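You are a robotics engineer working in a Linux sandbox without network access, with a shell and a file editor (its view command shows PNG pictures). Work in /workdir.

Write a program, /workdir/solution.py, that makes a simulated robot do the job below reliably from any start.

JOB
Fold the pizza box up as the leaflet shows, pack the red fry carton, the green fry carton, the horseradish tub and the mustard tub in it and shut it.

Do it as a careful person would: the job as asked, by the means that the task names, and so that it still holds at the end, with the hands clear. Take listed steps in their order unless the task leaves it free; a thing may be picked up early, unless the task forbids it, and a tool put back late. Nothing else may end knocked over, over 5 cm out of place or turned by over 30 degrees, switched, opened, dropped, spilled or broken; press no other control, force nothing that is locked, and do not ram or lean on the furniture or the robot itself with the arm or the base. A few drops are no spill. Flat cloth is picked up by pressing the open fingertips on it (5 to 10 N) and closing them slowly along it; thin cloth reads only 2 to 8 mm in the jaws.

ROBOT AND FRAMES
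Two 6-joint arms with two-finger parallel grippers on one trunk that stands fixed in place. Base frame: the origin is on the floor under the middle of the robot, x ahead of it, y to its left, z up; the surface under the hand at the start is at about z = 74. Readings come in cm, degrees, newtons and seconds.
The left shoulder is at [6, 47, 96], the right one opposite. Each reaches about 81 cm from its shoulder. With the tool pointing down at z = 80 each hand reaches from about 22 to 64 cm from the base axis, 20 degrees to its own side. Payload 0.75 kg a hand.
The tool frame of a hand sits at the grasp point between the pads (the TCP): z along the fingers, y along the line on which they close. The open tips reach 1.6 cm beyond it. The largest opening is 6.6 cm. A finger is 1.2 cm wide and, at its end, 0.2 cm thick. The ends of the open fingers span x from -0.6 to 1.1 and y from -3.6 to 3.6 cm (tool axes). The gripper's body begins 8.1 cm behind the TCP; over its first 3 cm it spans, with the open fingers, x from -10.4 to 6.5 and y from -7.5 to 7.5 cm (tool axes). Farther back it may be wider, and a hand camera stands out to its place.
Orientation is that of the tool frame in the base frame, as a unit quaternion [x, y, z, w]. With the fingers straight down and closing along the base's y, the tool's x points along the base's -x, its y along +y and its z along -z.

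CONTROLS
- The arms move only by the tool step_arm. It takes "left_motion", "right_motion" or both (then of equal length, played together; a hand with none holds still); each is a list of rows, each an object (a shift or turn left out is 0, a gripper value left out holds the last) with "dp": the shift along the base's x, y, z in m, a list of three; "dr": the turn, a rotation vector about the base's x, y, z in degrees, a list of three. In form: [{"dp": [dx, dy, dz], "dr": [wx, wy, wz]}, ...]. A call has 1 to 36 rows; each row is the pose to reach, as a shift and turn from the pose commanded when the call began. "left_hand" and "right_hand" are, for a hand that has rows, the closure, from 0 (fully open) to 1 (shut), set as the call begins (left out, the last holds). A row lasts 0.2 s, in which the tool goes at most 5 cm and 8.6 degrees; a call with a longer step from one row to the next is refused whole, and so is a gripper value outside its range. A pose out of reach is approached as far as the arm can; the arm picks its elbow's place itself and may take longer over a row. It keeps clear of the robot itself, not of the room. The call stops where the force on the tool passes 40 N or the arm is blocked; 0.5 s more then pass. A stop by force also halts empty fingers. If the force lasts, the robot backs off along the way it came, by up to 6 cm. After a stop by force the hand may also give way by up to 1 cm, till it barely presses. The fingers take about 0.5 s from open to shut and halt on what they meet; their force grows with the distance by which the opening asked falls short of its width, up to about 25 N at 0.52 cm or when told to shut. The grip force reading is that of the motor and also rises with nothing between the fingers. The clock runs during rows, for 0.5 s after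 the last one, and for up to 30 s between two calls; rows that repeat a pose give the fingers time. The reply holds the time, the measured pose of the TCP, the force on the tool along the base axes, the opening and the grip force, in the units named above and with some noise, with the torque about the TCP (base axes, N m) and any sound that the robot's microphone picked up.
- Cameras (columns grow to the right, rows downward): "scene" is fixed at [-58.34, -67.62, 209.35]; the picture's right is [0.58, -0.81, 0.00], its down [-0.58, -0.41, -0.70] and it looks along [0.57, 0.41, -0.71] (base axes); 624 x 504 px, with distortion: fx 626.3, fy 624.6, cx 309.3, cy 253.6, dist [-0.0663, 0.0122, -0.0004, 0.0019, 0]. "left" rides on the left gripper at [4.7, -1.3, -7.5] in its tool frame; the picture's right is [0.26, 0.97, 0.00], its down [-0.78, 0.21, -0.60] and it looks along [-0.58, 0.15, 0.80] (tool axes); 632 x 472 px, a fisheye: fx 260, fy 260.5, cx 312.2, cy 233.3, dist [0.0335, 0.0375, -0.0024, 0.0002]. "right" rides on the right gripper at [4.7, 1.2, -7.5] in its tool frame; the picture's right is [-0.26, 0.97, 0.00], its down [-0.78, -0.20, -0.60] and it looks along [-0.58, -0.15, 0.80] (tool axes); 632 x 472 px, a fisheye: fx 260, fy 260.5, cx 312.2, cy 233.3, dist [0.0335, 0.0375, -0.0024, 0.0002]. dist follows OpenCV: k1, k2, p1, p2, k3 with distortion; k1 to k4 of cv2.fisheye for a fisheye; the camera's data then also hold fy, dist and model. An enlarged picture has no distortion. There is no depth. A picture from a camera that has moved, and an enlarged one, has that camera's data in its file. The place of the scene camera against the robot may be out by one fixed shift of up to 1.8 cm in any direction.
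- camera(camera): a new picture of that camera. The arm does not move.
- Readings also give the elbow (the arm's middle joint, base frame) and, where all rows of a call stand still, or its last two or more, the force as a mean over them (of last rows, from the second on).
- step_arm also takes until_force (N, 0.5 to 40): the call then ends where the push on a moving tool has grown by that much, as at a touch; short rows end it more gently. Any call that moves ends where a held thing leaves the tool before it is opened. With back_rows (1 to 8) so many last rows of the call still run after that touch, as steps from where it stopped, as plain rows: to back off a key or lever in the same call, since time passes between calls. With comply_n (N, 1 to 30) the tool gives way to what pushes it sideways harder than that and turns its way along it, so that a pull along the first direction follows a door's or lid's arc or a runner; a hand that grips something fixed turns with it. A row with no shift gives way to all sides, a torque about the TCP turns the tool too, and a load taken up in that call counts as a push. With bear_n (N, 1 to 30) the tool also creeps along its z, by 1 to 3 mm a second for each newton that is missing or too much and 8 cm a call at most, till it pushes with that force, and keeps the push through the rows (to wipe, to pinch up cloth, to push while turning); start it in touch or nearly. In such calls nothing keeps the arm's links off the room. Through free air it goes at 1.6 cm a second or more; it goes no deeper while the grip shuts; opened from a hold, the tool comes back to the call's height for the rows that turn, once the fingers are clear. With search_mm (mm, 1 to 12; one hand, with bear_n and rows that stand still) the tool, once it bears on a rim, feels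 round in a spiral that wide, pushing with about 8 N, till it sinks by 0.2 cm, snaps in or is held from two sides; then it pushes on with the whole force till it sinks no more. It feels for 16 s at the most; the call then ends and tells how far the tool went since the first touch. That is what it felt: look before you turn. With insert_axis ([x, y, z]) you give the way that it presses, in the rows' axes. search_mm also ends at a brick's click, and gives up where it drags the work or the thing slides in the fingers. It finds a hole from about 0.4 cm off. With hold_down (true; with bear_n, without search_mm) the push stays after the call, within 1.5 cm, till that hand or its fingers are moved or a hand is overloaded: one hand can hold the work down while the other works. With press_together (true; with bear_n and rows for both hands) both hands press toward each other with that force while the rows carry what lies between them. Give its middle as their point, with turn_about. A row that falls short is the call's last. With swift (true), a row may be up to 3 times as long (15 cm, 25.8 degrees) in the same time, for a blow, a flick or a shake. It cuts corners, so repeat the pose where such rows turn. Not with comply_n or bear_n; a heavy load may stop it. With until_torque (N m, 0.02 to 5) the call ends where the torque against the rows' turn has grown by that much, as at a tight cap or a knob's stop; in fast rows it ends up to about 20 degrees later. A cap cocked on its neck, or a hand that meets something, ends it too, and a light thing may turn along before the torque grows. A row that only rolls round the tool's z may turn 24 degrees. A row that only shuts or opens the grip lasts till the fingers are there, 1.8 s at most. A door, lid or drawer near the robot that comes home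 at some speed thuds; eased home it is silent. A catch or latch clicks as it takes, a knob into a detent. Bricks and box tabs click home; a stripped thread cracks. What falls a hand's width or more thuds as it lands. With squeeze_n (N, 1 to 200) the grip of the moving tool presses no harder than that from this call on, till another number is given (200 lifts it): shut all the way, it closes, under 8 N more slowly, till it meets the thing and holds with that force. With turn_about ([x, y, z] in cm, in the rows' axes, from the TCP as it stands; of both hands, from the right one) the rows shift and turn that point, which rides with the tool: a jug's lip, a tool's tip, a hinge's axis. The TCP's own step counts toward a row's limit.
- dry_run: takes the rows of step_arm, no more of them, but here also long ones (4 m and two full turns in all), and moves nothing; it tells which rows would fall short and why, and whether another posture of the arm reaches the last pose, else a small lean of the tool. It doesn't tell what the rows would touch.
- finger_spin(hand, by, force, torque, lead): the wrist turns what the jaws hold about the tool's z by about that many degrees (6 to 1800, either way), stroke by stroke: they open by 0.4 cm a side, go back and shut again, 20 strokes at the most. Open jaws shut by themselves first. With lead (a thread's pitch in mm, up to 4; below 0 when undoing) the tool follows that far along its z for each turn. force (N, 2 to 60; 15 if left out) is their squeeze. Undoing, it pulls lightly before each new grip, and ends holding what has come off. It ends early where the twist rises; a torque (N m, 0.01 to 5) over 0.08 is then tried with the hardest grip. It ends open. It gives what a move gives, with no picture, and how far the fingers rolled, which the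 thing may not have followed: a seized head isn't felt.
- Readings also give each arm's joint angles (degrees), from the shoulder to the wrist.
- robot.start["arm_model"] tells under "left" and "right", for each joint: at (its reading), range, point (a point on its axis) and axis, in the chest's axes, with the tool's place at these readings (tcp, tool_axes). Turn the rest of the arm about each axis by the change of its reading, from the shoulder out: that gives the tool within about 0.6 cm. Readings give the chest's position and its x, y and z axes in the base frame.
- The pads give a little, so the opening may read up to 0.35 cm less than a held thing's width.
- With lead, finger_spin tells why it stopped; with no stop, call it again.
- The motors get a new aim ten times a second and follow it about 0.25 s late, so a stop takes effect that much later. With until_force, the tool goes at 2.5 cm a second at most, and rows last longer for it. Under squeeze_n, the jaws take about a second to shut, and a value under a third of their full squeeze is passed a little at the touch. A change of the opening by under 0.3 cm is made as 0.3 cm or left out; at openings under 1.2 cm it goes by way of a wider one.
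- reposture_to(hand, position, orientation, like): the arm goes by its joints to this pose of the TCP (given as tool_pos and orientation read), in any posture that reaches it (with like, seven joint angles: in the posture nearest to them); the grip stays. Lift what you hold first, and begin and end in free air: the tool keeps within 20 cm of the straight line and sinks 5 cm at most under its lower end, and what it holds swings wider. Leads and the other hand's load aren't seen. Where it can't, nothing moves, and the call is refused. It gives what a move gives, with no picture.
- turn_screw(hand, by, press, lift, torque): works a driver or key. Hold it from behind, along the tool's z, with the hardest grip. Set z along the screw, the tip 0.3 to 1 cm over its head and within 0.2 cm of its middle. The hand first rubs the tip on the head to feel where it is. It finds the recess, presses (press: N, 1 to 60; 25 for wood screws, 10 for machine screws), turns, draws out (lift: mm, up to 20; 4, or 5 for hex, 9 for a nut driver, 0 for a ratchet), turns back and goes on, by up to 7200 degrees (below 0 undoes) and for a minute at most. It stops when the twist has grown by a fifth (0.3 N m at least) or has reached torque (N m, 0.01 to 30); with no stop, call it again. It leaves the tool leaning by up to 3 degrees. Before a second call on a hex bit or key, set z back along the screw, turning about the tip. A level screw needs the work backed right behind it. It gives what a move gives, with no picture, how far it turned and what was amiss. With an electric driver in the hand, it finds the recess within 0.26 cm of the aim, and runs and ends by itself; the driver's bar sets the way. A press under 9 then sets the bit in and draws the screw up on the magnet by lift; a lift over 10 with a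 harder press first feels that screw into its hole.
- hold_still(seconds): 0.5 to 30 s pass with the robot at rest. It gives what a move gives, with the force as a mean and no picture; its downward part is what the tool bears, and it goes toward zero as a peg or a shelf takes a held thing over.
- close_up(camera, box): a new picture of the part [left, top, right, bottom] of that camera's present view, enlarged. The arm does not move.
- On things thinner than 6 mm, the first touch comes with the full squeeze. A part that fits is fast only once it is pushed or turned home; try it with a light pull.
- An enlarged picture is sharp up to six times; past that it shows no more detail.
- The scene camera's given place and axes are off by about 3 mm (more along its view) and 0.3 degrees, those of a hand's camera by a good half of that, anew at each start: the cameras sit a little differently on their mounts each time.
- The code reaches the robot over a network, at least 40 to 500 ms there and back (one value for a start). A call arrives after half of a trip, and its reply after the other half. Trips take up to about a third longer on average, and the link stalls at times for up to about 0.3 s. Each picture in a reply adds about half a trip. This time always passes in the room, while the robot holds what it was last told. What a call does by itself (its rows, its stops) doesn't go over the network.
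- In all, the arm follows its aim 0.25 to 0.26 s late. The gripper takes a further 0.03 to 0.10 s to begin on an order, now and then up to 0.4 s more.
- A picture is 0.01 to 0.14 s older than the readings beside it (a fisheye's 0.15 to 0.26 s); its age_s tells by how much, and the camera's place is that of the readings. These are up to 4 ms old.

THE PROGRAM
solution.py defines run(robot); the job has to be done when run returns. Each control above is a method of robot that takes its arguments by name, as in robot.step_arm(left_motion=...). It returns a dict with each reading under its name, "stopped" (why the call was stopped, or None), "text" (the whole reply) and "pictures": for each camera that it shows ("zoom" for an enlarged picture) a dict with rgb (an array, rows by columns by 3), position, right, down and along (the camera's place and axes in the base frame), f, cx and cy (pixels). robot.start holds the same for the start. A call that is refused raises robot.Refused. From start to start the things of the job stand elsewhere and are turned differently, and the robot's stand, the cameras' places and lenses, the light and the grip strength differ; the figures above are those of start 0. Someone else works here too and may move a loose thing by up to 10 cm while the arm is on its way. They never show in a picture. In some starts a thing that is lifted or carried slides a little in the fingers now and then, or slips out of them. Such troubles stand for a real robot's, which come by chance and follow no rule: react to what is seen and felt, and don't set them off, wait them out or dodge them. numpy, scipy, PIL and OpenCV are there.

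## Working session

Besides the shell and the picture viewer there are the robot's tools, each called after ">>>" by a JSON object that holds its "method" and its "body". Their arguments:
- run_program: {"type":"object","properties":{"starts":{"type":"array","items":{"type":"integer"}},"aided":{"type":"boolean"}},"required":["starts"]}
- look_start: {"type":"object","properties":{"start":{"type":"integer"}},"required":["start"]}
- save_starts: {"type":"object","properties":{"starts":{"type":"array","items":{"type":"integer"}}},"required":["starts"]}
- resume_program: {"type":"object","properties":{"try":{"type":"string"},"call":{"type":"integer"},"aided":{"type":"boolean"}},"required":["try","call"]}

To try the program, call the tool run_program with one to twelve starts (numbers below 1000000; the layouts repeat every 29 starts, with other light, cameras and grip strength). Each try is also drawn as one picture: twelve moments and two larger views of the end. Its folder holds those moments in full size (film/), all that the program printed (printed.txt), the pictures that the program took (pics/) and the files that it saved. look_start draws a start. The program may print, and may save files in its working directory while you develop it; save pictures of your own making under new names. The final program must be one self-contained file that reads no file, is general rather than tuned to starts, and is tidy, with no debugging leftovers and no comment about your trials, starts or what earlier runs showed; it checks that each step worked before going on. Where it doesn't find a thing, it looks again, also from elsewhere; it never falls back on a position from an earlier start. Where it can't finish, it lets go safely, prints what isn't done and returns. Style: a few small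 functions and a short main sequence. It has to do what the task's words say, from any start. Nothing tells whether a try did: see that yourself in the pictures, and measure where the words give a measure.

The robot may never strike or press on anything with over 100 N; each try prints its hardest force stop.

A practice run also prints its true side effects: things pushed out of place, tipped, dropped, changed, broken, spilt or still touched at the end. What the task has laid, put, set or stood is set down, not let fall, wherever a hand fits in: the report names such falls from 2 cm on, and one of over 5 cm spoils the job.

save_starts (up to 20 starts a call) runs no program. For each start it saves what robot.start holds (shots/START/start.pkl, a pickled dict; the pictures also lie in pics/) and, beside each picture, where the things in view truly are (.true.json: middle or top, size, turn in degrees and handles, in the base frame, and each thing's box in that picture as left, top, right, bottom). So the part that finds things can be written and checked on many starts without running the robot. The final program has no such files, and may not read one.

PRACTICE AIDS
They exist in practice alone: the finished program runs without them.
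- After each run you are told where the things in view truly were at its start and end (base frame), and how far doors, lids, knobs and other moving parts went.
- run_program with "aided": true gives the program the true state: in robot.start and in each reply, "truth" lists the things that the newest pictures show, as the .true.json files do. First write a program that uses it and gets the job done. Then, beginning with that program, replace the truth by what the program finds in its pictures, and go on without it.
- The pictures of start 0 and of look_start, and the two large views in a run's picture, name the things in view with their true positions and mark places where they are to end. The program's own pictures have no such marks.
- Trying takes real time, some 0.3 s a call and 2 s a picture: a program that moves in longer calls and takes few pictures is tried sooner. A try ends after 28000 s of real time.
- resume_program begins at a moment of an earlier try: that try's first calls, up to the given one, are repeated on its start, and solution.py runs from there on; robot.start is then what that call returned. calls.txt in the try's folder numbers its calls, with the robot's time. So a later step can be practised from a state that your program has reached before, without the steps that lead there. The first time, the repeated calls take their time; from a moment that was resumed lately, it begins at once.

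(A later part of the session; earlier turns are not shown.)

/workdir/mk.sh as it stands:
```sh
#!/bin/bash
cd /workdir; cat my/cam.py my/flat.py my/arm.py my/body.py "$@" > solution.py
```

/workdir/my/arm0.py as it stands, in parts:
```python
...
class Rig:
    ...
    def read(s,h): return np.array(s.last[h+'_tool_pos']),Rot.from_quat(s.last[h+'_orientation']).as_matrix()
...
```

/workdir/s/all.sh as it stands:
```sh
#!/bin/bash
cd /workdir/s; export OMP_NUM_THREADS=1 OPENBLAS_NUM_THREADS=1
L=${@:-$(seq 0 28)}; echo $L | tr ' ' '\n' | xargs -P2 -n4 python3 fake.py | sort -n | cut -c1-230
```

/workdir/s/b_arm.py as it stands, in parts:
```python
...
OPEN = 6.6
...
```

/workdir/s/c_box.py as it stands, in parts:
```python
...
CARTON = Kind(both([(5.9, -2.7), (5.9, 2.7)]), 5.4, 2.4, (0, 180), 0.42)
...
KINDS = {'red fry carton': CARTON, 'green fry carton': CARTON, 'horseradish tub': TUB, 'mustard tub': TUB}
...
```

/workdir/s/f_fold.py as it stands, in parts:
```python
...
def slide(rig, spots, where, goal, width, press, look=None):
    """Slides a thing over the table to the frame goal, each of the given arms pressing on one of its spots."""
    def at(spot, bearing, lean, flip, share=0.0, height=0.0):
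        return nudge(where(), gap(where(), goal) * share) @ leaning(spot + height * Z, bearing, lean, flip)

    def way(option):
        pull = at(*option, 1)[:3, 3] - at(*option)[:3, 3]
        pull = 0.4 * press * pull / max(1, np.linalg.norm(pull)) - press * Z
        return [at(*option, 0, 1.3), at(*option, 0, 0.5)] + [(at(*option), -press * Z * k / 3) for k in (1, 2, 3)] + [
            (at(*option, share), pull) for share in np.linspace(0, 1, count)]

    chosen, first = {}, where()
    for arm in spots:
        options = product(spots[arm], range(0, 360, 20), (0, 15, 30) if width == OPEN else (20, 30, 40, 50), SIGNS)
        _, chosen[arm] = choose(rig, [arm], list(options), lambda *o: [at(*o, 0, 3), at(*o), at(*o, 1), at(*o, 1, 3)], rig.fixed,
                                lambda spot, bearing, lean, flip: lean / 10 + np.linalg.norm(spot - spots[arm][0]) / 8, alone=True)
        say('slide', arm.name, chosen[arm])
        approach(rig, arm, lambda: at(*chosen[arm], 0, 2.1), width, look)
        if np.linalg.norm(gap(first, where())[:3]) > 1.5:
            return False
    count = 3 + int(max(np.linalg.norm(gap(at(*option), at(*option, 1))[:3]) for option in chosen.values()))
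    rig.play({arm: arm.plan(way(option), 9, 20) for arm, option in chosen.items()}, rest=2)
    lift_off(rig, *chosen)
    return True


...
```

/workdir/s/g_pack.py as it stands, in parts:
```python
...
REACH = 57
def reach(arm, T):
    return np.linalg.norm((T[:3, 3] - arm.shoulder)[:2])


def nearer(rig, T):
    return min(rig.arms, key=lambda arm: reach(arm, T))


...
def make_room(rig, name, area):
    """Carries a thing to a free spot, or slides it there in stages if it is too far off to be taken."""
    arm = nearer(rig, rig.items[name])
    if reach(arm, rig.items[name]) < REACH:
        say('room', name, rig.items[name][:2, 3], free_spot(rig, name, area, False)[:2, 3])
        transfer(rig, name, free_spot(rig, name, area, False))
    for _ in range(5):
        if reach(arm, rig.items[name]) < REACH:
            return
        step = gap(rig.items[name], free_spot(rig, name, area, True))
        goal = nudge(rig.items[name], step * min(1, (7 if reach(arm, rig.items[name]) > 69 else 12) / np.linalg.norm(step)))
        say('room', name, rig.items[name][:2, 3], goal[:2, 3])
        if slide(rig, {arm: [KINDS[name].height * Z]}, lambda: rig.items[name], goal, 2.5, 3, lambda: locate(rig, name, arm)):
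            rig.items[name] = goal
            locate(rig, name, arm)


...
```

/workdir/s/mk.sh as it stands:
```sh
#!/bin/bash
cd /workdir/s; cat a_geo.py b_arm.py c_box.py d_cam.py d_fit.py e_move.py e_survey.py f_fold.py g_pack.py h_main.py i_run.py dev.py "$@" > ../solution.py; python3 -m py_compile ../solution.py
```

```bash
cd /workdir/s; python3 - <<'E'
g=open('g_pack.py').read()
g=g.replace("        if slide(rig, {arm: [KINDS[name].height * Z]}, lambda","        if slide(rig, {arm: spots}, lambda")
g=g.replace("""    arm = nearer(rig, rig.items[name])
    if reach(arm, rig.items[name]) < REACH:
        say""","""    arm = nearer(rig, rig.items[name])
    spots = [x * X + KINDS[name].height * Z for x in ((0, 3, -3) if KINDS[name] is CARTON else (0,))]
    if reach(arm, rig.items[name]) < REACH:
        say""")
open('g_pack.py','w').write(g)
f=open('f_fold.py').read()
f=f.replace("range(0, 360, 20), (0, 15, 30) if width == OPEN else (20, 30, 40, 50)","range(0, 360, 15), (0, 15, 30) if width == OPEN else (20, 30, 38, 45, 50)")
open('f_fold.py','w').write(f)
E
./all.sh 6 17; ./mk.sh
```

```text
6 edge 22.5 ok 652s 209 calls ['red22', 'gre7', 'gre11'] cpu 20
17 edge 27.5 ok 625s 203 calls ['mus7', 'mus10'] cpu 17
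```

>>> {"method": "run_program", "body": {"starts": [3,6,8,13], "aided": true}}

```text
start 3: the program ran to its end; ended at 738 s after 384 calls; force stops 0; side effects: fry box is still touched; picture: runs/075_start3/film.png
truly, at the start (base frame, cm): pizza box middle [37.3, 16.7, 74.1], turned 163.0 degrees; red fry carton middle [32.6, -28.2, 75.2], turned -12.0 degrees; pizza box inside top [37.2, 16.5, 74.3], turned 163.0 degrees; green fry carton middle [70.9, -26.2, 75.2], turned 141.0 degrees; horseradish tub middle [69.6, 35.2, 75.3], turned -70.0 degrees; mustard tub middle [57.7, 44.4, 75.3], turned -173.0 degrees; pizza box front wall middle [40.9, 28.5, 74.1], turned to -0.0 degrees (shut 90.0, open 0.0); pizza box wall top middle [41.7, 31.3, 74.1], turned to -0.0 degrees (shut 90.0, open 0.0); pizza box inner wall middle [42.6, 34.2, 74.1], turned to -0.0 degrees (shut 90.0, open 0.0); pizza box left front ear middle [52.1, 25.0, 74.1], turned to -0.0 degrees (shut 90.0, open 0.0); pizza box left side middle [48.6, 13.3, 74.1], turned to 0.0 degrees (shut 90.0, open 0.0); pizza box right front ear middle [29.5, 31.8, 74.1], turned to -0.0 degrees (shut 90.0, open 0.0); pizza box right side middle [26.0, 20.1, 74.1], turned to 0.0 degrees (shut 90.0, open 0.0); pizza box lid middle [30.3, -6.4, 74.1], turned to -0.0 degrees (shut 90.0, open 0.0); pizza box back wall middle [33.7, 4.9, 74.1], turned to -0.0 degrees (shut 90.0, open 0.0); pizza box right lid wing middle [19.8, -3.6, 74.1], turned to 0.0 degrees (shut 90.0, open 0.0)
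truly, at the end (base frame, cm): pizza box middle [37.9, 10.4, 74.1], turned -179.0 degrees; red fry carton middle [54.5, -30.1, 75.2], turned 178.0 degrees; pizza box inside top [37.9, 10.2, 74.3], turned -179.0 degrees; green fry carton middle [70.9, -26.2, 75.2], turned 141.0 degrees; horseradish tub middle [69.6, 35.2, 75.3], turned -70.0 degrees; mustard tub middle [57.7, 44.4, 75.3], turned -173.0 degrees; pizza box back wall middle [38.1, -1.7, 75.4], turned to 27.8 degrees (shut 90.0, open 0.0); pizza box left back ear middle [44.3, 1.3, 76.8], turned to 94.1 degrees (shut 90.0, open 0.0); pizza box right back ear middle [31.8, 1.5, 76.8], turned to 100.5 degrees (shut 90.0, open 0.0); pizza box left side middle [47.1, 10.5, 76.8], turned to 89.5 degrees (shut 90.0, open 0.0); pizza box right side middle [28.8, 10.3, 76.8], turned to 90.6 degrees (shut 90.0, open 0.0); pizza box lid flap middle [38.3, -23.3, 83.6], turned to -3.4 degrees (shut 90.0, open 0.0); pizza box right lid wing middle [28.7, -12.4, 81.7], turned to 67.5 degrees (shut 90.0, open 0.0); pizza box inner wall middle [37.9, 19.3, 76.9], turned to 98.6 degrees (shut 90.0, open 0.0); pizza box front wall middle [37.8, 20.0, 76.8], turned to 89.5 degrees (shut 90.0, open 0.0); pizza box wall top middle [37.8, 19.7, 79.5], turned to 80.5 degrees (shut 90.0, open 0.0)
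truly, parts that move: pizza box front wall turns from 90 (shut) to 0 (open) degrees: -0 at the start, -0.2 to 90.4 on the way, 89.5 at the end; pizza box wall top turns from 90 (shut) to 0 (open) degrees: -0 at the start, -0 to 97.5 on the way, 80.5 at the end; pizza box inner wall turns from 90 (shut) to 0 (open) degrees: -0 at the start, -0 to 109.4 on the way, 98.6 at the end; pizza box left front ear turns from 90 (shut) to 0 (open) degrees: -0 at the start, -31.7 to 153.1 on the way, 89.6 at the end; pizza box left side turns from 90 (shut) to 0 (open) degrees: 0 at the start, 0 to 147.7 on the way, 89.5 at the end; pizza box right front ear turns from 90 (shut) to 0 (open) degrees: -0 at the start, -54.9 to 150.3 on the way, 89.6 at the end; pizza box right side turns from 90 (shut) to 0 (open) degrees: 0 at the start, 0 to 153.6 on the way, 90.6 at the end; pizza box lid turns from 90 (shut) to 0 (open) degrees: -0 at the start, -16.9 to -0 on the way, -7.5 at the end

start 6: the program ran to its end; ended at 738 s after 446 calls; force stops 2, the hardest at 41 N; side effects: fry box is still touched; picture: runs/075_start6/film.png
truly, at the start (base frame, cm): pizza box middle [48.3, 23.5, 74.1], turned 151.0 degrees; red fry carton middle [34.1, -24.7, 75.2], turned 12.0 degrees; green fry carton middle [73.5, -21.7, 75.2], turned 45.0 degrees; horseradish tub middle [29.2, 41.6, 75.3], turned -1.0 degrees; mustard tub middle [39.8, 50.5, 75.3], turned 26.0 degrees; pizza box lid middle [36.7, 2.4, 74.1], turned to 0.0 degrees (shut 90.0, open 0.0); pizza box lid flap middle [31.2, -7.5, 74.1], turned to 0.0 degrees (shut 90.0, open 0.0); pizza box right lid wing middle [27.0, 7.4, 74.1], turned to 0.0 degrees (shut 90.0, open 0.0); pizza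 box left lid wing middle [45.9, -3.1, 74.1], turned to 0.0 degrees (shut 90.0, open 0.0); pizza box back wall middle [42.4, 12.8, 74.1], turned to -0.0 degrees (shut 90.0, open 0.0); pizza box right back ear middle [32.1, 18.5, 74.1], turned to 0.0 degrees (shut 90.0, open 0.0); pizza box left back ear middle [52.7, 7.1, 74.1], turned to 0.0 degrees (shut 90.0, open 0.0); pizza box right side middle [38.0, 29.3, 74.1], turned to 0.0 degrees (shut 90.0, open 0.0); pizza box right front ear middle [44.0, 40.0, 74.1], turned to -0.0 degrees (shut 90.0, open 0.0); pizza box front wall middle [54.3, 34.3, 74.1], turned to -0.0 degrees (shut 90.0, open 0.0); pizza box wall top middle [55.8, 36.9, 74.1], turned to -0.0 degrees (shut 90.0, open 0.0)
truly, at the end (base frame, cm): pizza box middle [37.9, 11.1, 74.1], turned -173.0 degrees; red fry carton middle [55.4, -29.5, 75.2], turned -168.0 degrees; pizza box inside top [38.0, 10.9, 74.3], turned -173.0 degrees; green fry carton middle [73.5, -21.7, 75.2], turned 45.0 degrees; horseradish tub middle [29.2, 41.6, 75.3], turned -1.0 degrees; mustard tub middle [39.8, 50.5, 75.3], turned 26.0 degrees; pizza box back wall middle [39.4, -0.6, 75.7], turned to 36.1 degrees (shut 90.0, open 0.0); pizza box left back ear middle [45.3, 2.9, 76.8], turned to 95.8 degrees (shut 90.0, open 0.0); pizza box right back ear middle [32.8, 1.6, 76.8], turned to 100.1 degrees (shut 90.0, open 0.0); pizza box left side middle [47.1, 12.3, 76.8], turned to 89.2 degrees (shut 90.0, open 0.0); pizza box right side middle [28.8, 9.9, 76.8], turned to 89.5 degrees (shut 90.0, open 0.0); pizza box lid flap middle [41.9, -19.4, 89.0], turned to -2.1 degrees (shut 90.0, open 0.0); pizza box left lid wing middle [49.9, -8.1, 84.4], turned to 70.4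 degrees (shut 90.0, open 0.0); pizza box inner wall middle [36.8, 20.0, 77.0], turned to 99.4 degrees (shut 90.0, open 0.0); pizza box front wall middle [36.7, 20.7, 76.8], turned to 89.6 degrees (shut 90.0, open 0.0); pizza box wall top middle [36.8, 20.4, 79.5], turned to 79.7 degrees (shut 90.0, open 0.0)
truly, parts that move: pizza box lid turns from 90 (shut) to 0 (open) degrees: 0 at the start, -8.5 to 1.6 on the way, 0.7 at the end; pizza box lid flap turns from 90 (shut) to 0 (open) degrees: 0 at the start, -24 to 52.2 on the way, -2.1 at the end; pizza box right lid wing turns from 90 (shut) to 0 (open) degrees: 0 at the start, -0.5 to 172 on the way, 99.2 at the end; pizza box left lid wing turns from 90 (shut) to 0 (open) degrees: 0 at the start, 0 to 125.9 on the way, 70.4 at the end; pizza box back wall turns from 90 (shut) to 0 (open) degrees: -0 at the start, -0 to 90.7 on the way, 36.1 at the end; pizza box right back ear turns from 90 (shut) to 0 (open) degrees: 0 at the start, -39.4 to 172 on the way, 100.1 at the end; pizza box left back ear turns from 90 (shut) to 0 (open) degrees: 0 at the start, -30.2 to 165.9 on the way, 95.8 at the end; pizza box right side turns from 90 (shut) to 0 (open) degrees: 0 at the start, 0 to 149.5 on the way, 89.5 at the end

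start 8: the program ran to its end; ended at 167 s after 88 calls; force stops 0; side effects: fry box is still touched; picture: runs/075_start8/film.png
truly, at the start (base frame, cm): pizza box middle [46.5, 8.8, 74.1], turned -13.0 degrees; red fry carton middle [40.0, -24.6, 75.2], turned -35.0 degrees; pizza box inside top [46.5, 8.9, 74.3], turned -13.0 degrees; green fry carton middle [67.2, -23.6, 75.2], turned 106.0 degrees; horseradish tub middle [33.1, 39.0, 75.3], turned 18.0 degrees; mustard tub middle [45.7, 54.1, 75.3], turned -145.0 degrees; pizza box left back ear middle [37.8, 23.4, 74.1], turned to 0.0 degrees (shut 90.0, open 0.0); pizza box left lid wing middle [41.6, 35.1, 74.1], turned to 0.0 degrees (shut 90.0, open 0.0); pizza box back wall middle [49.3, 20.8, 74.1], turned to -0.0 degrees (shut 90.0, open 0.0); pizza box lid middle [52.0, 32.2, 74.1], turned to 0.0 degrees (shut 90.0, open 0.0); pizza box left side middle [35.0, 11.5, 74.1], turned to 0.0 degrees (shut 90.0, open 0.0); pizza box left front ear middle [32.2, -0.4, 74.1], turned to -0.0 degrees (shut 90.0, open 0.0); pizza box lid flap middle [54.6, 43.3, 74.1], turned to 0.0 degrees (shut 90.0, open 0.0); pizza box inner wall middle [42.3, -9.0, 74.1], turned to -0.0 degrees (shut 90.0, open 0.0); pizza box wall top middle [42.9, -6.1, 74.1], turned to -0.0 degrees (shut 90.0, open 0.0); pizza box front wall middle [43.6, -3.2, 74.1], turned to -0.0 degrees (shut 90.0, open 0.0)
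truly, at the end (base frame, cm): pizza box middle [38.1, -9.9, 74.1], turned -2.0 degrees; red fry carton middle [54.9, -28.5, 75.2], turned -75.0 degrees; pizza box inside top [38.1, -9.7, 74.3], turned -2.0 degrees; green fry carton middle [67.2, -23.6, 75.2], turned 106.0 degrees; horseradish tub middle [33.1, 39.0, 75.3], turned 18.0 degrees; mustard tub middle [45.7, 54.1, 75.3], turned -145.0 degrees; pizza box left side middle [26.3, -9.4, 74.2], turned to 0.1 degrees (shut 90.0, open 0.0); pizza box back wall middle [38.5, 2.4, 74.1], turned to 0.0 degrees (shut 90.0, open 0.0); pizza box left front ear middle [25.8, -21.7, 74.2], turned to 0.1 degrees (shut 90.0, open 0.0); pizza box right back ear middle [50.3, 1.9, 74.2], turned to 0.1 degrees (shut 90.0, open 0.0); pizza box right side middle [49.9, -10.3, 74.2], turned to 0.2 degrees (shut 90.0, open 0.0); pizza box left back ear middle [26.7, 2.8, 74.2], turned to 0.1 degrees (shut 90.0, open 0.0); pizza box front wall middle [37.6, -22.2, 74.2], turned to -0.0 degrees (shut 90.0, open 0.0); pizza box wall top middle [37.5, -25.2, 74.2], turned to 0.1 degrees (shut 90.0, open 0.0); pizza box lid middle [39.0, 14.2, 74.1], turned to -0.0 degrees (shut 90.0, open 0.0); pizza box inner wall middle [37.4, -28.1, 74.2], turned to 0.0 degrees (shut 90.0, open 0.0)
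truly, parts that move: pizza box left back ear turns from 90 (shut) to 0 (open) degrees: 0 at the start, 0 to 0.1 on the way, 0.1 at the end; pizza box left lid wing turns from 90 (shut) to 0 (open) degrees: 0 at the start, 0 to 0.2 on the way, 0.2 at the end; pizza box back wall turns from 90 (shut) to 0 (open) degrees: -0 at the start, -0 to -0 on the way, 0 at the end; pizza box lid turns from 90 (shut) to 0 (open) degrees: 0 at the start, 0 to 0 on the way, -0 at the end; pizza box left side turns from 90 (shut) to 0 (open) degrees: 0 at the start, 0 to 0.1 on the way, 0.1 at the end; pizza box left front ear turns from 90 (shut) to 0 (open) degrees: -0 at the start, -0 to 0.1 on the way, 0.1 at the end; pizza box lid flap turns from 90 (shut) to 0 (open) degrees: 0 at the start, 0 to 0.2 on the way, 0.2 at the end; pizza box inner wall turns from 90 (shut) to 0 (open) degrees: -0 at the start, -0 to -0 on the way, 0 at the end

start 13: the program ran to its end; ended at 839 s after 507 calls; force stops 0; side effects: fry box on the floor; picture: runs/075_start13/film.png
truly, at the start (base frame, cm): pizza box middle [46.8, 12.1, 74.1], turned 171.0 degrees; red fry carton middle [43.5, -29.1, 75.2], turned 83.0 degrees; pizza box inside top [46.8, 12.0, 74.3], turned 171.0 degrees; green fry carton middle [69.4, -28.6, 75.2], turned -107.0 degrees; horseradish tub middle [46.9, 40.8, 75.3], turned -55.0 degrees; mustard tub middle [64.1, 49.0, 75.3], turned 19.0 degrees; pizza box right lid wing middle [32.5, -10.5, 74.1], turned to 0.0 degrees (shut 90.0, open 0.0); pizza box lid middle [43.2, -11.7, 74.1], turned to 0.0 degrees (shut 90.0, open 0.0); pizza box right back ear middle [33.3, 1.8, 74.1], turned to 0.0 degrees (shut 90.0, open 0.0);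 pizza box lid flap middle [41.5, -22.9, 74.1], turned to 0.0 degrees (shut 90.0, open 0.0); pizza box back wall middle [45.0, -0.1, 74.1], turned to -0.0 degrees (shut 90.0, open 0.0); pizza box right front ear middle [37.0, 26.0, 74.1], turned to -0.0 degrees (shut 90.0, open 0.0); pizza box right side middle [35.1, 13.9, 74.1], turned to -0.0 degrees (shut 90.0, open 0.0); pizza box left lid wing middle [53.8, -13.7, 74.1], turned to 0.0 degrees (shut 90.0, open 0.0); pizza box front wall middle [48.6, 24.3, 74.1], turned to -0.0 degrees (shut 90.0, open 0.0); pizza box wall top middle [49.1, 27.3, 74.1], turned to -0.0 degrees (shut 90.0, open 0.0)
truly, at the end (base frame, cm): pizza box middle [37.2, 9.7, 0.1], turned -177.0 degrees; red fry carton middle [41.0, -3.9, 75.2], turned 112.0 degrees; pizza box inside top [37.3, 9.5, 0.3], turned -177.0 degrees; green fry carton middle [69.4, -28.6, 75.2], turned -107.0 degrees; horseradish tub middle [46.9, 40.8, 75.3], turned -55.0 degrees; mustard tub middle [64.1, 49.0, 75.3], turned 19.0 degrees; blue peg tin middle [52.0, -46.0, 75.5], turned -90.0 degrees; clothes peg middle [51.0, -55.5, 74.5], turned -90.0 degrees; box leaflet middle [80.3, 1.9, 87.3], turned -98.0 degrees
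truly, parts that move: pizza box right lid wing turns from 90 (shut) to 0 (open) degrees: 0 at the start, -0.2 to 172 on the way, 97.7 at the end; pizza box lid turns from 90 (shut) to 0 (open) degrees: 0 at the start, -7.8 to 0.7 on the way, -1.8 at the end; pizza box right back ear turns from 90 (shut) to 0 (open) degrees: 0 at the start, -49.8 to 172 on the way, 99.6 at the end; pizza box lid flap turns from 90 (shut) to 0 (open) degrees: 0 at the start, -19.4 to 115.9 on the way, 64.4 at the end; pizza box back wall turns from 90 (shut) to 0 (open) degrees: -0 at the start, -0 to 90.5 on the way, 33 at the end; pizza box right front ear turns from 90 (shut) to 0 (open) degrees: -0 at the start, -49.8 to 152.2 on the way, 89.6 at the end; pizza box right side turns from 90 (shut) to 0 (open) degrees: -0 at the start, -0 to 152.2 on the way, 90.3 at the end; pizza box left lid wing turns from 90 (shut) to 0 (open) degrees: 0 at the start, 0 to 172 on the way, 97.7 at the end
```

```bash
cd /workdir/s; for n in 8; do cut -c1-190 ../runs/075_start$n/res.txt; done; echo; sed -n '/fold_flap/,$p' ../runs/075_start13/res.txt | cut -c1-190
```

```text
shares [0.95 0.93 0.9  0.92 0.89 0.92 0.9  0.91 0.89 0.95 0.87 0.86 0.74 0.95] [array([-0.24, -0.5 ,  0.22,  0.56, -1.74,  2.93, -0.56, -0.15, -0.55,  0.07, -0.01,  0.12, -0.2 , -0.13, -0.11
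find red fry carton 0.83 [ 40.  -24.5  54. ]
   true [40.0, -24.6, 75.2]  in box [  1.18 -34.01   0.  ] off [ 0.   0.1 -1. ] 
find green fry carton 0.84 [ 67.  -23.5  16. ]
   true [67.2, -23.6, 75.2]  in box [ 27.46 -26.91   0.  ] off [-0.2  0.1  0. ] 
find horseradish tub 0.63 [33. 39.  0.]
   true [33.1, 39.0, 75.3]  in box [-19.85  26.41   0.  ] off [-0.1  0.   0. ] 
find mustard tub 0.74 [45.5 54.5  0. ]
   true [45.7, 54.1, 75.3]  in box [-10.97  43.96   0.  ] off [-0.2  0.4  0. ] 
-- 25 clear_away red fry carton
room red fry carton [ 40.  -24.6] [ 55.  -28.6]
transfer red fry carton (0, 0, 0, 1) 5 2.200005416112514
find red fry carton 0.89 [ 40.  -24.6  54. ]
   true [40.0, -24.6, 75.2]  in box [  1.18 -34.01   0.  ] off [-0.  0. -1.] 
[32 74s] gripped 5.1 | 46.5 8.8 74.1 -13.0 
[33 78s] over 5.1 | 46.5 8.8 74.1 -13.0 
find red fry carton 0.9 [ 55.  -28.4  16. ]
   true [54.9, -28.5, 75.2]  in box [ 16.58 -34.45   0.  ] off [0.1 0.1 1. ] 
[38 85s] set down True | 46.5 8.8 74.1 -13.0 
[38 85s] DONE clear_away red fry carton | 46.5 8.8 74.1 -13.0 
-- 38 clear_away green fry carton
[38 85s] DONE clear_away green fry carton | 46.5 8.8 74.1 -13.0 
-- 38 clear_away horseradish tub
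[38 85s] DONE clear_away horseradish tub | 46.5 8.8 74.1 -13.0 
-- 38 clear_away mustard tub
[38 85s] DONE clear_away mustard tub | 46.5 8.8 74.1 -13.0 
slide right (array([  0. , -12. ,   0.4]), 30, 0, 1)
slide left (array([ 0. , 27. ,  0.4]), 75, 0, 1)
[57 116s] dragged | 40.0 -6.6 74.2 -7.0 
slide right (array([ 0. , -4. ,  0.4]), 30, 0, 1)
slide left (array([ 0. , 27. ,  0.4]), 45, 0, 1)
[75 145s] dragged | 38.1 -9.9 74.1 -2.0 
-- 76 raise_side ('side', -1)
hold (105, 35, 1)
panel ('side', -1) (3, -1, 0)
TEXT right hand out of reach, approached as far as the arm can: row 4 (row 4: the arm would meet the robot's body; short by 0.5 cm and 1.0 degrees)
ERROR Refused('it found no way there; nothing moved') [('run', 1446), ('fold_base', 1418), ('ensure', 1550), ('ensure', 1407), ('raise_side', 963), ('pry', 923), ('move', 255), ('play', 250)

-- 390 fold_flap flap
bend flap (1, 70, 0)
[397 682s] pinched 0.2 | 41.3 10.2 74.1 -177.0 
[398 689s] rolled 0.2 [ -5. -12.   1.] | 41.2 10.1 74.1 -178.0  lid=1 flap=116
[403 695s] DONE fold_flap flap | 41.3 10.1 74.1 -178.0  flap=65
-- 403 pack red fry carton
slide left (array([0. , 0. , 0.4]), 30, 0, -1)
[416 714s] dragged | 39.6 4.2 74.1 -176.0  back=33
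slide left (array([0. , 0. , 0.4]), 30, 0, -1)
[428 727s] dragged | 39.1 2.7 74.1 -175.0 
transfer red fry carton (0, 180, 0, 1) 16 -0.28761881110320486
find red fry carton 0.89 [ 54.5 -33.    2. ]
   true [54.5, -33.0, 75.2]  in box [-12.23  36.91   0.  ] off [ 0.  0. -1.] 
[436 743s] gripped 5.2 | 39.1 2.7 74.1 -175.0  lid=-2
TEXT heard: thud
[437 750s] over 5.1 | 12.1 18.0 18.1 1.0 100
find red fry carton 0.89 [39.41 -0.99  4.  ]
   true [39.5, -1.0, 75.2]  in box [-1.74 10.81  0.  ] off [-0.09  0.01 -1.  ] 
[443 760s] set down True | 37.2 9.7 0.1 -177.0 
shove (10, -1)
find red fry carton 0.86 [39.23 -0.78  4.  ]
   true [39.5, -1.0, 75.2]  in box [-1.74 10.81  0.  ] off [-0.27  0.22 -1.  ] 
[461 782s] shoved | 37.2 9.7 0.1 -177.0 
[461 782s] NOT DONE pack red fry carton | 37.2 9.7 0.1 -177.0 
slide left (array([0. , 0. , 0.4]), 90, 0, 1)
[473 797s] dragged | 37.2 9.7 0.1 -177.0 
slide left (array([0. , 0. , 0.4]), 120, 0, 1)
[485 812s] dragged | 37.2 9.7 0.1 -177.0 
slide left (array([0. , 0. , 0.4]), 135, 0, 1)
[496 825s] dragged | 37.2 9.7 0.1 -177.0 
slide left (array([0. , 0. , 0.4]), 135, 0, 1)
[507 839s] dragged | 37.2 9.7 0.1 -177.0 
ERROR Failed('the box does not slide') [('run', 1449), ('ensure', 1550), ('ensure', 1407), ('pack', 1389), ('drag', 904)]
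```

View /workdir/runs/075_start13/film.png

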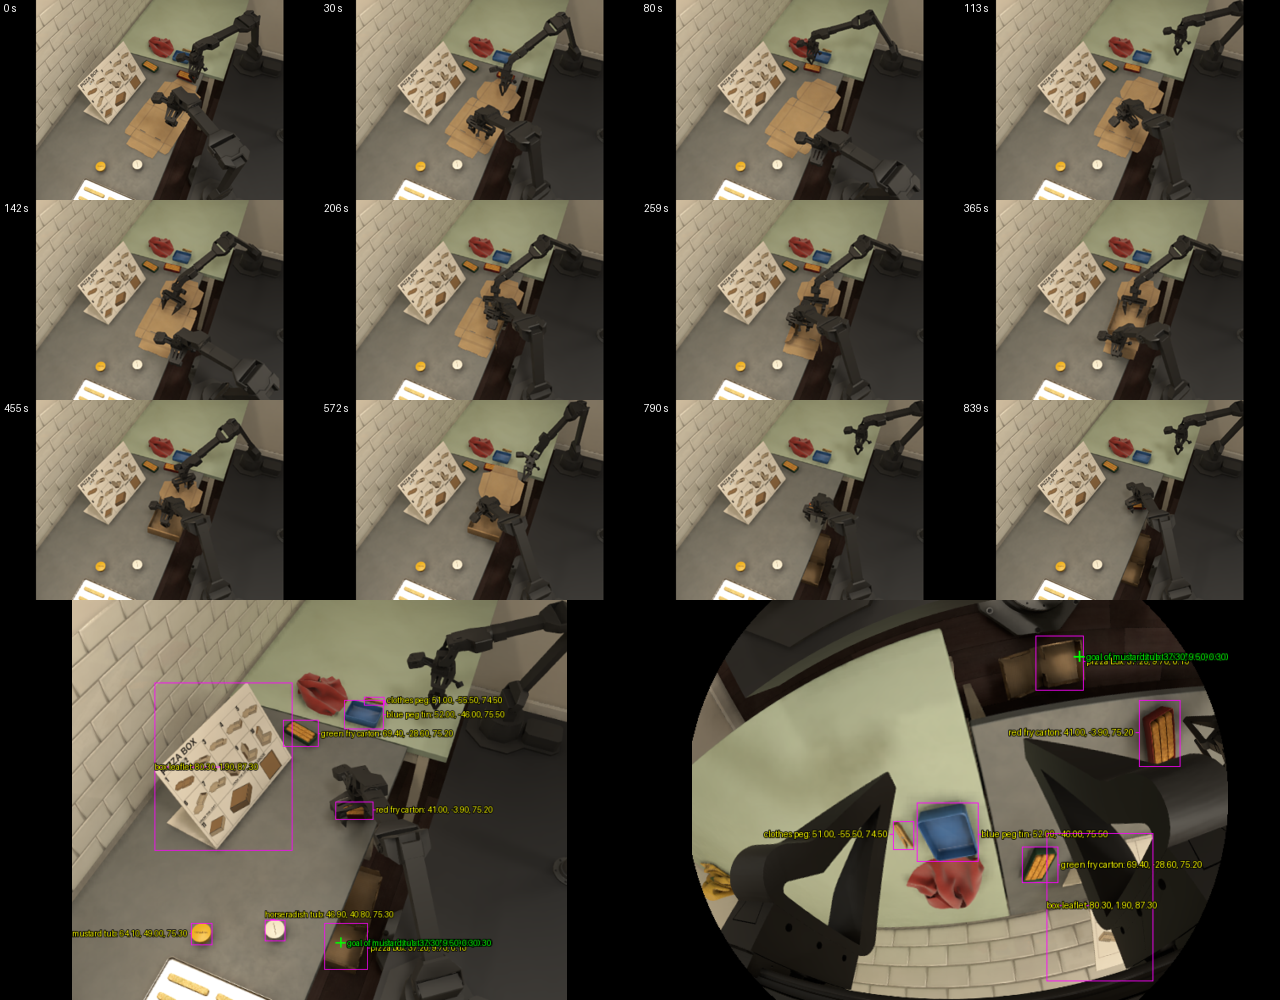

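```bash
cd /workdir/s; for n in 3 6 13; do echo == $n; sed -n '/^slide/,/fold_flap/p' ../runs/075_start$n/res.txt | grep -v -e '^--' -e squeezed -e pushed -e closed -e taken -e 'ear top' | cut -c1-130 | head -95; done | head -210
```

```text
== 3
slide left (array([ 0. , -4. ,  0.4]), 45, 0, -1)
slide right (array([ 0. , 27. ,  0.4]), 0, 0, -1)
[59 128s] dragged | 37.6 11.0 74.1 175.0 
slide left (array([ 0. , -4. ,  0.4]), 45, 0, -1)
slide right (array([ 0. , 27. ,  0.4]), 165, 0, 1)
[78 157s] dragged | 37.8 9.8 74.1 179.0 
hold (90, 25, 1)
panel ('side', 1) (-5, 1, 0)
[97 193s] pried False | 37.9 9.8 74.1 179.0  S+=10
[112 218s] pried True | 38.0 9.7 74.1 178.0  S+=25
[118 229s] top [-10.   7.  14.] [ 3.   -0.1  -6.77] | 38.1 9.7 74.1 178.0  S+=149 FE+=-36 BE+=-36
[123 250s] DONE raise_side ('side', 1) | 38.1 9.7 74.1 178.0  S+=92 FE+=-30 BE+=-30
hold (105, 35, 1)
panel ('side', -1) (7, 1, 5)
[141 283s] pried False | 37.9 9.8 74.1 179.0  S-=10
[156 309s] pried True | 37.5 10.0 74.1 -179.0  S-=23
[164 323s] top [ 2.  1. 14.] [ -3.    -0.05 -13.88] | 36.8 10.5 74.1 -176.0  S-=145 FE-=-22 BE-=-22
[169 344s] DONE raise_side ('side', -1) | 36.8 10.5 74.1 -176.0  S-=88 FE-=-15 BE-=-15
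[185 381s] DONE fold_ear ('front ear', 1) | 36.9 10.5 74.1 -176.0  FE+=89
[200 415s] DONE fold_ear ('front ear', -1) | 36.9 10.5 74.1 -176.0  FE-=90
hold (90, 35, 1)
sweep (1, 0)
[220 448s] pried True | 36.9 10.4 74.1 -176.0  inner=14
[225 461s] sweep [ 0. -1.  8.] | 36.9 10.4 74.1 -176.0  front=87 top=74 inner=32
[229 466s] DONE raise_front front | 36.9 10.4 74.1 -176.0  front=47 top=39 inner=16
TEXT heard: click, click
[257 513s] DONE roll_front inner | 37.0 10.5 74.1 -176.0 
slide left (array([0. , 0. , 0.4]), 0, 0, -1)
slide right (array([ 0. , 27. ,  0.4]), 150, 0, 1)
[276 543s] dragged | 37.7 9.9 74.2 -180.0 
hold (240, 15, 1)
ear (240, 20, -1)
[294 578s] DONE push_ear ('back ear', 1) | 37.7 9.9 74.1 -180.0  BE+=101
ear (270, 30, -1)
[306 600s] DONE push_ear ('back ear', -1) | 37.7 9.9 74.1 -180.0  BE-=94
lid pry (0, -1, 0)
[319 621s] pried False | 37.8 10.1 74.1 -180.0  flap=2
[334 644s] pried True | 37.9 10.3 74.1 -180.0  flap=23
lid sweep (-1, 0)
  no truth for back
  no truth for lid
[344 675s] DONE raise_lid back | 37.9 10.2 74.1 -180.0  back=91
hold (240, 15, 1)
bend ('wing', 1) (1, 0, 4.6)
[357 694s] pinched 0.2 | 37.9 10.3 74.1 -179.0  back=35
[358 702s] rolled 0.3 [-4. -5.  1.] | 37.9 10.3 74.1 -179.0  back=44 lid=-17 flap=-22 W+=120
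[363 709s] bent | 37.9 10.3 74.1 -179.0  back=36 lid=-11 flap=-3 W+=68
crimp ('wing', 1) (1, 5)
[371 721s] peek 96 5.2 | 37.9 10.3 74.1 -179.0  back=28 lid=-8
[373 723s] peek 97 5.2 | 37.9 10.3 74.1 -179.0 
[375 725s] peek 98 4.7 | 37.9 10.3 74.1 -179.0 
[377 727s] peek 99 4.2 | 37.9 10.3 74.1 -179.0 
[379 728s] peek 100 3.8 | 37.9 10.4 74.1 -179.0 
[380 734s] shut 0.0 [ 1. -0.  1.] | 37.9 10.4 74.1 -179.0 
[384 738s] NOT DONE fold_wing ('wing', 1) | 37.9 10.4 74.1 -179.0 
crimp ('wing', 1) (1, 0)
ERROR Failed('the right arm has no free way') [('run', 1447), ('fold_lid', 1435), ('ensure', 1550), ('ensure', 1407), ('fold_wing'
== 6
slide left (array([ 0. , -4. ,  0.4]), 75, 0, -1)
slide right (array([ 0. , 27. ,  0.4]), 0, 0, -1)
[58 119s] dragged | 41.2 12.5 74.2 170.0 
slide left (array([ 0. , -4. ,  0.4]), 90, 0, -1)
slide right (array([ 0. , 27. ,  0.4]), 165, 0, 1)
[77 146s] dragged | 38.6 10.0 74.1 179.0 
hold (90, 25, 1)
panel ('side', 1) (-5, 1, 0)
STOP stopped in row 2 (left hand): the force on the tool passed its limit at 41 N (the readings are from after the 
hold (90, 25, 1)
[101 183s] pried False | 38.7 10.0 74.1 178.0 
[116 203s] pried True | 38.9 9.9 74.1 178.0  S+=18
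[121 213s] top [-6.  3. 13.] [ 3.   -0.1  -6.71] | 39.0 9.9 74.1 177.0  S+=147 FE+=-28 BE+=-28
[126 232s] DONE raise_side ('side', 1) | 39.1 9.9 74.1 177.0  S+=89 FE+=-20 BE+=-20
hold (105, 35, 1)
panel ('side', -1) (7, 1, 5)
[144 262s] pried False | 38.7 10.0 74.1 179.0  S-=4
[159 283s] pried True | 38.4 10.2 74.1 -179.0  S-=20
[167 296s] top [ 7. -2. 12.] [ -3.    -0.05 -12.75] | 37.9 10.6 74.1 -177.0  S-=145 FE-=-23 BE-=-23
[172 316s] DONE raise_side ('side', -1) | 37.8 10.6 74.1 -177.0  S-=88 FE-=-14 BE-=-14
[187 350s] DONE fold_ear ('front ear', 1) | 37.8 10.6 74.1 -177.0  FE+=90
[202 382s] DONE fold_ear ('front ear', -1) | 37.8 10.6 74.1 -176.0  FE-=90
hold (90, 35, 1)
sweep (1, 0)
[222 410s] pried True | 37.8 10.6 74.1 -176.0  inner=13
[227 423s] sweep [ 1. -1.  6.] | 37.9 10.6 74.1 -176.0  front=86 top=75 inner=30
[231 426s] DONE raise_front front | 37.9 10.6 74.1 -176.0  front=47 top=39 inner=15
TEXT heard: click, click
[246 447s] DONE roll_front inner | 37.9 10.6 74.1 -177.0 
hold (240, 15, 1)
ear (240, 20, -1)
[265 483s] DONE push_ear ('back ear', 1) | 37.9 10.6 74.1 -177.0  BE+=100
ear (270, 30, -1)
[277 502s] DONE push_ear ('back ear', -1) | 37.9 10.6 74.1 -177.0  BE-=96
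lid pry (0, -1, 0)
[290 521s] pried False | 38.0 10.7 74.1 -176.0 
[303 537s] pried False | 38.1 10.9 74.1 -176.0 
STOP stopped in row 2 (left hand): the force on the tool passed its limit at 40 N (the readings are from after the 
hold (240, 15, 1)
[321 561s] pried True | 38.1 10.9 74.1 -176.0  flap=24
lid sweep (-1, 0)
  no truth for back
  no truth for lid
[331 590s] DONE raise_lid back | 38.1 10.9 74.1 -176.0  back=91
hold (240, 15, 1)
bend ('wing', 1) (1, 10, 4.6)
[343 606s] pinched 0.2 | 38.0 11.0 74.1 -176.0  back=35
[344 613s] rolled 0.21 [-10.  -5.   1.] | 38.0 11.0 74.1 -176.0  back=39 lid=-8 flap=-21 W+=124
[349 620s] bent | 38.0 11.0 74.1 -175.0  back=37 flap=3 W+=70
crimp ('wing', 1) (1, 15)
[356 630s] peek 93 5.19 | 38.0 11.0 74.1 -175.0  lid=-3
[358 632s] peek 94 5.19 | 38.0 11.0 74.1 -175.0  back=45 lid=-1
[360 633s] peek 95 4.71 | 38.0 11.0 74.1 -175.0  W+=83
[362 634s] peek 96 4.22 | 38.0 11.0 74.1 -175.0  W+=112
[364 636s] peek 97 3.86 | 38.1 11.1 74.1 -173.0  W+=129
[365 640s] shut 0.68 [ 1. -0.  1.] | 38.1 11.2 74.1 -172.0  back=47 lid=-6 flap=-0 W+=172
[369 644s] DONE fold_wing ('wing', 1) | 38.1 11.2 74.1 -172.0  back=37 W+=99
bend ('wing', -1) (1, 10, -4.6)
[377 657s] pinched 0.2 | 38.1 11.2 74.1 -172.0  back=40 lid=-2
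[378 665s] rolled 0.2 [ 7.  5. -6.] | 38.1 11.2 74.1 -172.0  lid=-5 flap=-24 W-=126
[383 672s] bent | 38.0 11.1 74.1 -172.0  back=37 flap=-2 W-=70
crimp ('wing', -1) (-1, 25)
[390 681s] peek 106 5.19 | 38.0 11.1 74.1 -172.0  lid=-3
[392 683s] peek 107 5.19 | 38.0 11.1 74.1 -172.0  back=44 lid=-1
[394 684s] peek 108 4.71 | 38.0 11.1 74.1 -172.0  back=46 W-=74
[396 685s] peek 109 4.2 | 38.0 11.1 74.1 -173.0  back=54 lid=1 W-=70
[398 687s] peek 110 3.8 | 38.0 11.1 74.1 -173.0 
[399 691s] shut 0.0 [-12.  -4.   2.] | 38.0 11.1 74.1 -173.0  back=48
[403 695s] NOT DONE fold_wing ('wing', -1) | 38.0 11.1 74.1 -173.0  back=36
crimp ('wing', -1) (-1, 25)
[412 703s] peek 115 5.2 | 38.0 11.1 74.1 -173.0  lid=-1
[414 705s] peek 116 5.2 | 38.0 11.1 74.1 -173.0  back=44
[416 706s] peek 117 4.71 | 38.0 11.1 74.1 -173.0  back=49 W-=76
[418 708s] peek 118 4.21 | 38.0 11.1 74.1 -173.0  back=54 lid=2 W-=70
[420 709s] peek 119 3.81 | 38.0 11.1 74.1 -173.0 
[421 713s] shut 0.0 [-11.  -4.   1.] | 38.0 11.1 74.1 -173.0  back=48
[425 717s] NOT DONE fold_wing ('wing', -1) | 38.0 11.1 74.1 -173.0  back=36
crimp ('wing', -1) (-1, 25)
[433 724s] peek 124 5.19 | 38.0 11.1 74.1 -173.0  lid=-1
[435 725s] peek 125 5.19 | 38.0 11.1 74.1 -173.0  back=43
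[437 727s] peek 126 4.71 | 38.0 11.1 74.1 -173.0  back=49 W-=74
[439 728s] peek 127 4.2 | 37.9 11.1 74.1 -173.0  back=53 lid=1 W-=70
[441 730s] peek 128 3.8 | 37.9 11.1 74.1 -173.0 
[442 734s] shut 0.0 [-8. -3.  2.] | 37.9 11.1 74.1 -173.0  back=47
[446 738s] NOT DONE fold_wing ('wing', -1) | 37.9 11.1 74.1 -173.0  back=36
ERROR Failed("('wing', -1) did not come right") [('run', 1447), ('fold_lid', 1435), ('ensure', 1550), ('ensure', 1411)]
== 13
slide left (array([ 0. , -4. ,  0.4]), 60, 0, -1)
slide right (array([ 0. , 27. ,  0.4]), 150, 0, 1)
[58 109s] dragged | 42.7 9.9 74.1 177.0 
slide left (array([ 0. , -4. ,  0.4]), 60, 0, -1)
slide right (array([ 0. , 27. ,  0.4]), 150, 0, 1)
[77 135s] dragged | 42.2 9.9 74.2 179.0 
hold (75, 35, 1)
panel ('side', 1) (-3, 1, 0)
[97 169s] pried True | 42.4 9.9 74.1 178.0  S+=19
[101 178s] top [-6.  2. 12.] [ 3.   -0.1  -6.87] | 42.4 9.8 74.1 178.0  S+=148 FE+=-31 BE+=-30
[106 198s] DONE raise_side ('side', 1) | 42.5 9.8 74.1 178.0  S+=91 FE+=-26 BE+=-26
hold (105, 35, 1)
panel ('side', -1) (7, 1, 5)
[125 229s] pried False | 42.1 10.0 74.1 180.0  S-=11
[139 249s] pried True | 41.8 10.2 74.1 -179.0  S-=23
[146 261s] top [-0.  2. 11.] [ -3.    -0.05 -12.42] | 41.2 10.6 74.1 -175.0  S-=142 FE-=-15 BE-=-15
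[151 281s] DONE raise_side ('side', -1) | 41.2 10.6 74.1 -175.0  S-=86 FE-=-10 BE-=-10
[167 315s] DONE fold_ear ('front ear', 1) | 41.2 10.6 74.1 -175.0  FE+=90
[182 348s] DONE fold_ear ('front ear', -1) | 41.2 10.6 74.1 -175.0  FE-=90
hold (90, 35, 1)
sweep (1, 0)
[201 376s] pried True | 41.2 10.5 74.1 -175.0  inner=14
[205 387s] sweep [-2.  1.  6.] | 41.2 10.5 74.1 -175.0  front=86 top=70 inner=35
[209 391s] DONE raise_front front | 41.2 10.5 74.1 -175.0  front=46 top=37 inner=17
STOP stopped in row 2 (left hand): the held thing left the tool; the commanded pose is now the measured one
TEXT heard: click, click
[236 431s] DONE roll_front inner | 41.3 10.3 74.2 -175.0 
slide left (array([0. , 0. , 0.4]), 0, 0, -1)
slide right (array([ 0. , 27. ,  0.4]), 135, 0, 1)
[257 458s] dragged | 41.1 10.0 74.2 -178.0 
hold (240, 15, 1)
ear (240, 20, -1)
[274 490s] DONE push_ear ('back ear', 1) | 41.1 10.0 74.1 -178.0  BE+=100
ear (270, 40, -1)
[286 510s] DONE push_ear ('back ear', -1) | 41.1 10.0 74.1 -178.0  BE-=91
lid pry (0, -1, 0)
[300 531s] pried True | 41.2 10.1 74.1 -178.0  flap=22
lid sweep (-1, -10)
  no truth for back
  no truth for lid
[310 560s] DONE raise_lid back | 41.2 10.1 74.1 -178.0  back=90
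hold (240, 15, 1)
bend ('wing', 1) (1, 10, 4.6)
[323 577s] pinched 0.2 | 41.2 10.1 74.1 -178.0  back=35
[324 584s] rolled 0.2 [-8. -5.  1.] | 41.2 10.1 74.1 -178.0  back=39 lid=-8 flap=-19 W+=125
[329 591s] bent | 41.2 10.2 74.1 -178.0  flap=-3 W+=70
crimp ('wing', 1) (-1, 25)
[337 601s] peek 88 5.2 | 41.3 10.2 74.1 -178.0  lid=-3
[339 602s] peek 89 5.2 | 41.3 10.2 74.1 -178.0  back=45 lid=-1
[341 604s] peek 90 4.7 | 41.3 10.2 74.1 -178.0  back=47 W+=77
[343 605s] peek 91 4.25 | 41.3 10.2 74.1 -178.0  W+=110
[345 607s] peek 92 3.62 | 41.3 10.2 74.1 -177.0  back=44 W+=132
[346 612s] shut 0.8 [-1.  0.  1.] | 41.4 10.2 74.1 -177.0  back=46 lid=-5 W+=172
[350 615s] DONE fold_wing ('wing', 1) | 41.4 10.2 74.1 -177.0  back=37 W+=98
bend ('wing', -1) (1, 10, -4.6)
[358 626s] pinched 0.2 | 41.4 10.2 74.1 -177.0  back=40 lid=-2
[359 633s] rolled 0.2 [ 9.  4. -4.] | 41.4 10.3 74.1 -177.0  flap=-11 W-=126
[364 640s] bent | 41.4 10.2 74.1 -177.0  back=37 lid=-6 flap=-3 W-=70
crimp ('wing', -1) (-1, 25)
[372 650s] peek 101 5.2 | 41.4 10.3 74.1 -177.0  lid=-3
[374 652s] peek 102 5.2 | 41.4 10.3 74.1 -177.0  back=43 lid=-1
[376 653s] peek 103 4.7 | 41.4 10.3 74.1 -177.0  W-=81
[378 655s] peek 104 4.22 | 41.4 10.2 74.1 -177.0  W-=112
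[380 657s] peek 105 3.85 | 41.3 10.2 74.1 -177.0  W-=132
```

```bash
cd /workdir/s; cat > pk.py <<'E'
import sys,glob,cv2,numpy as np
ims=[]
for spec in sys.argv[2:]:
    run,ks=spec.split(':'); F=[f for f in sorted(glob.glob(f'/workdir/runs/{run}/pics/*.png'),key=lambda f:int(f.split('/')[-1].split('_')[0])) if not f.split('/')[-1].startswith('000')]
    for k in ks.split(','):
        im=cv2.resize(cv2.imread(F[int(k)]),(400,300),interpolation=cv2.INTER_AREA); cv2.putText(im,f'{run[4:]} {k}',(5,15),0,.5,(0,255,255)); ims.append(im)
c=int(sys.argv[1]); ims+=[ims[0]*0]*(-len(ims)%c)
cv2.imwrite('/workdir/my/a.png',np.vstack([np.hstack(ims[k:k+c]) for k in range(0,len(ims),c)]))
E
python3 pk.py 4 075_start6:106,107,108,109,93,94,95,96 075_start3:96,97,98,99 075_start13:101,102,103,104
```

```text
(no output)
```

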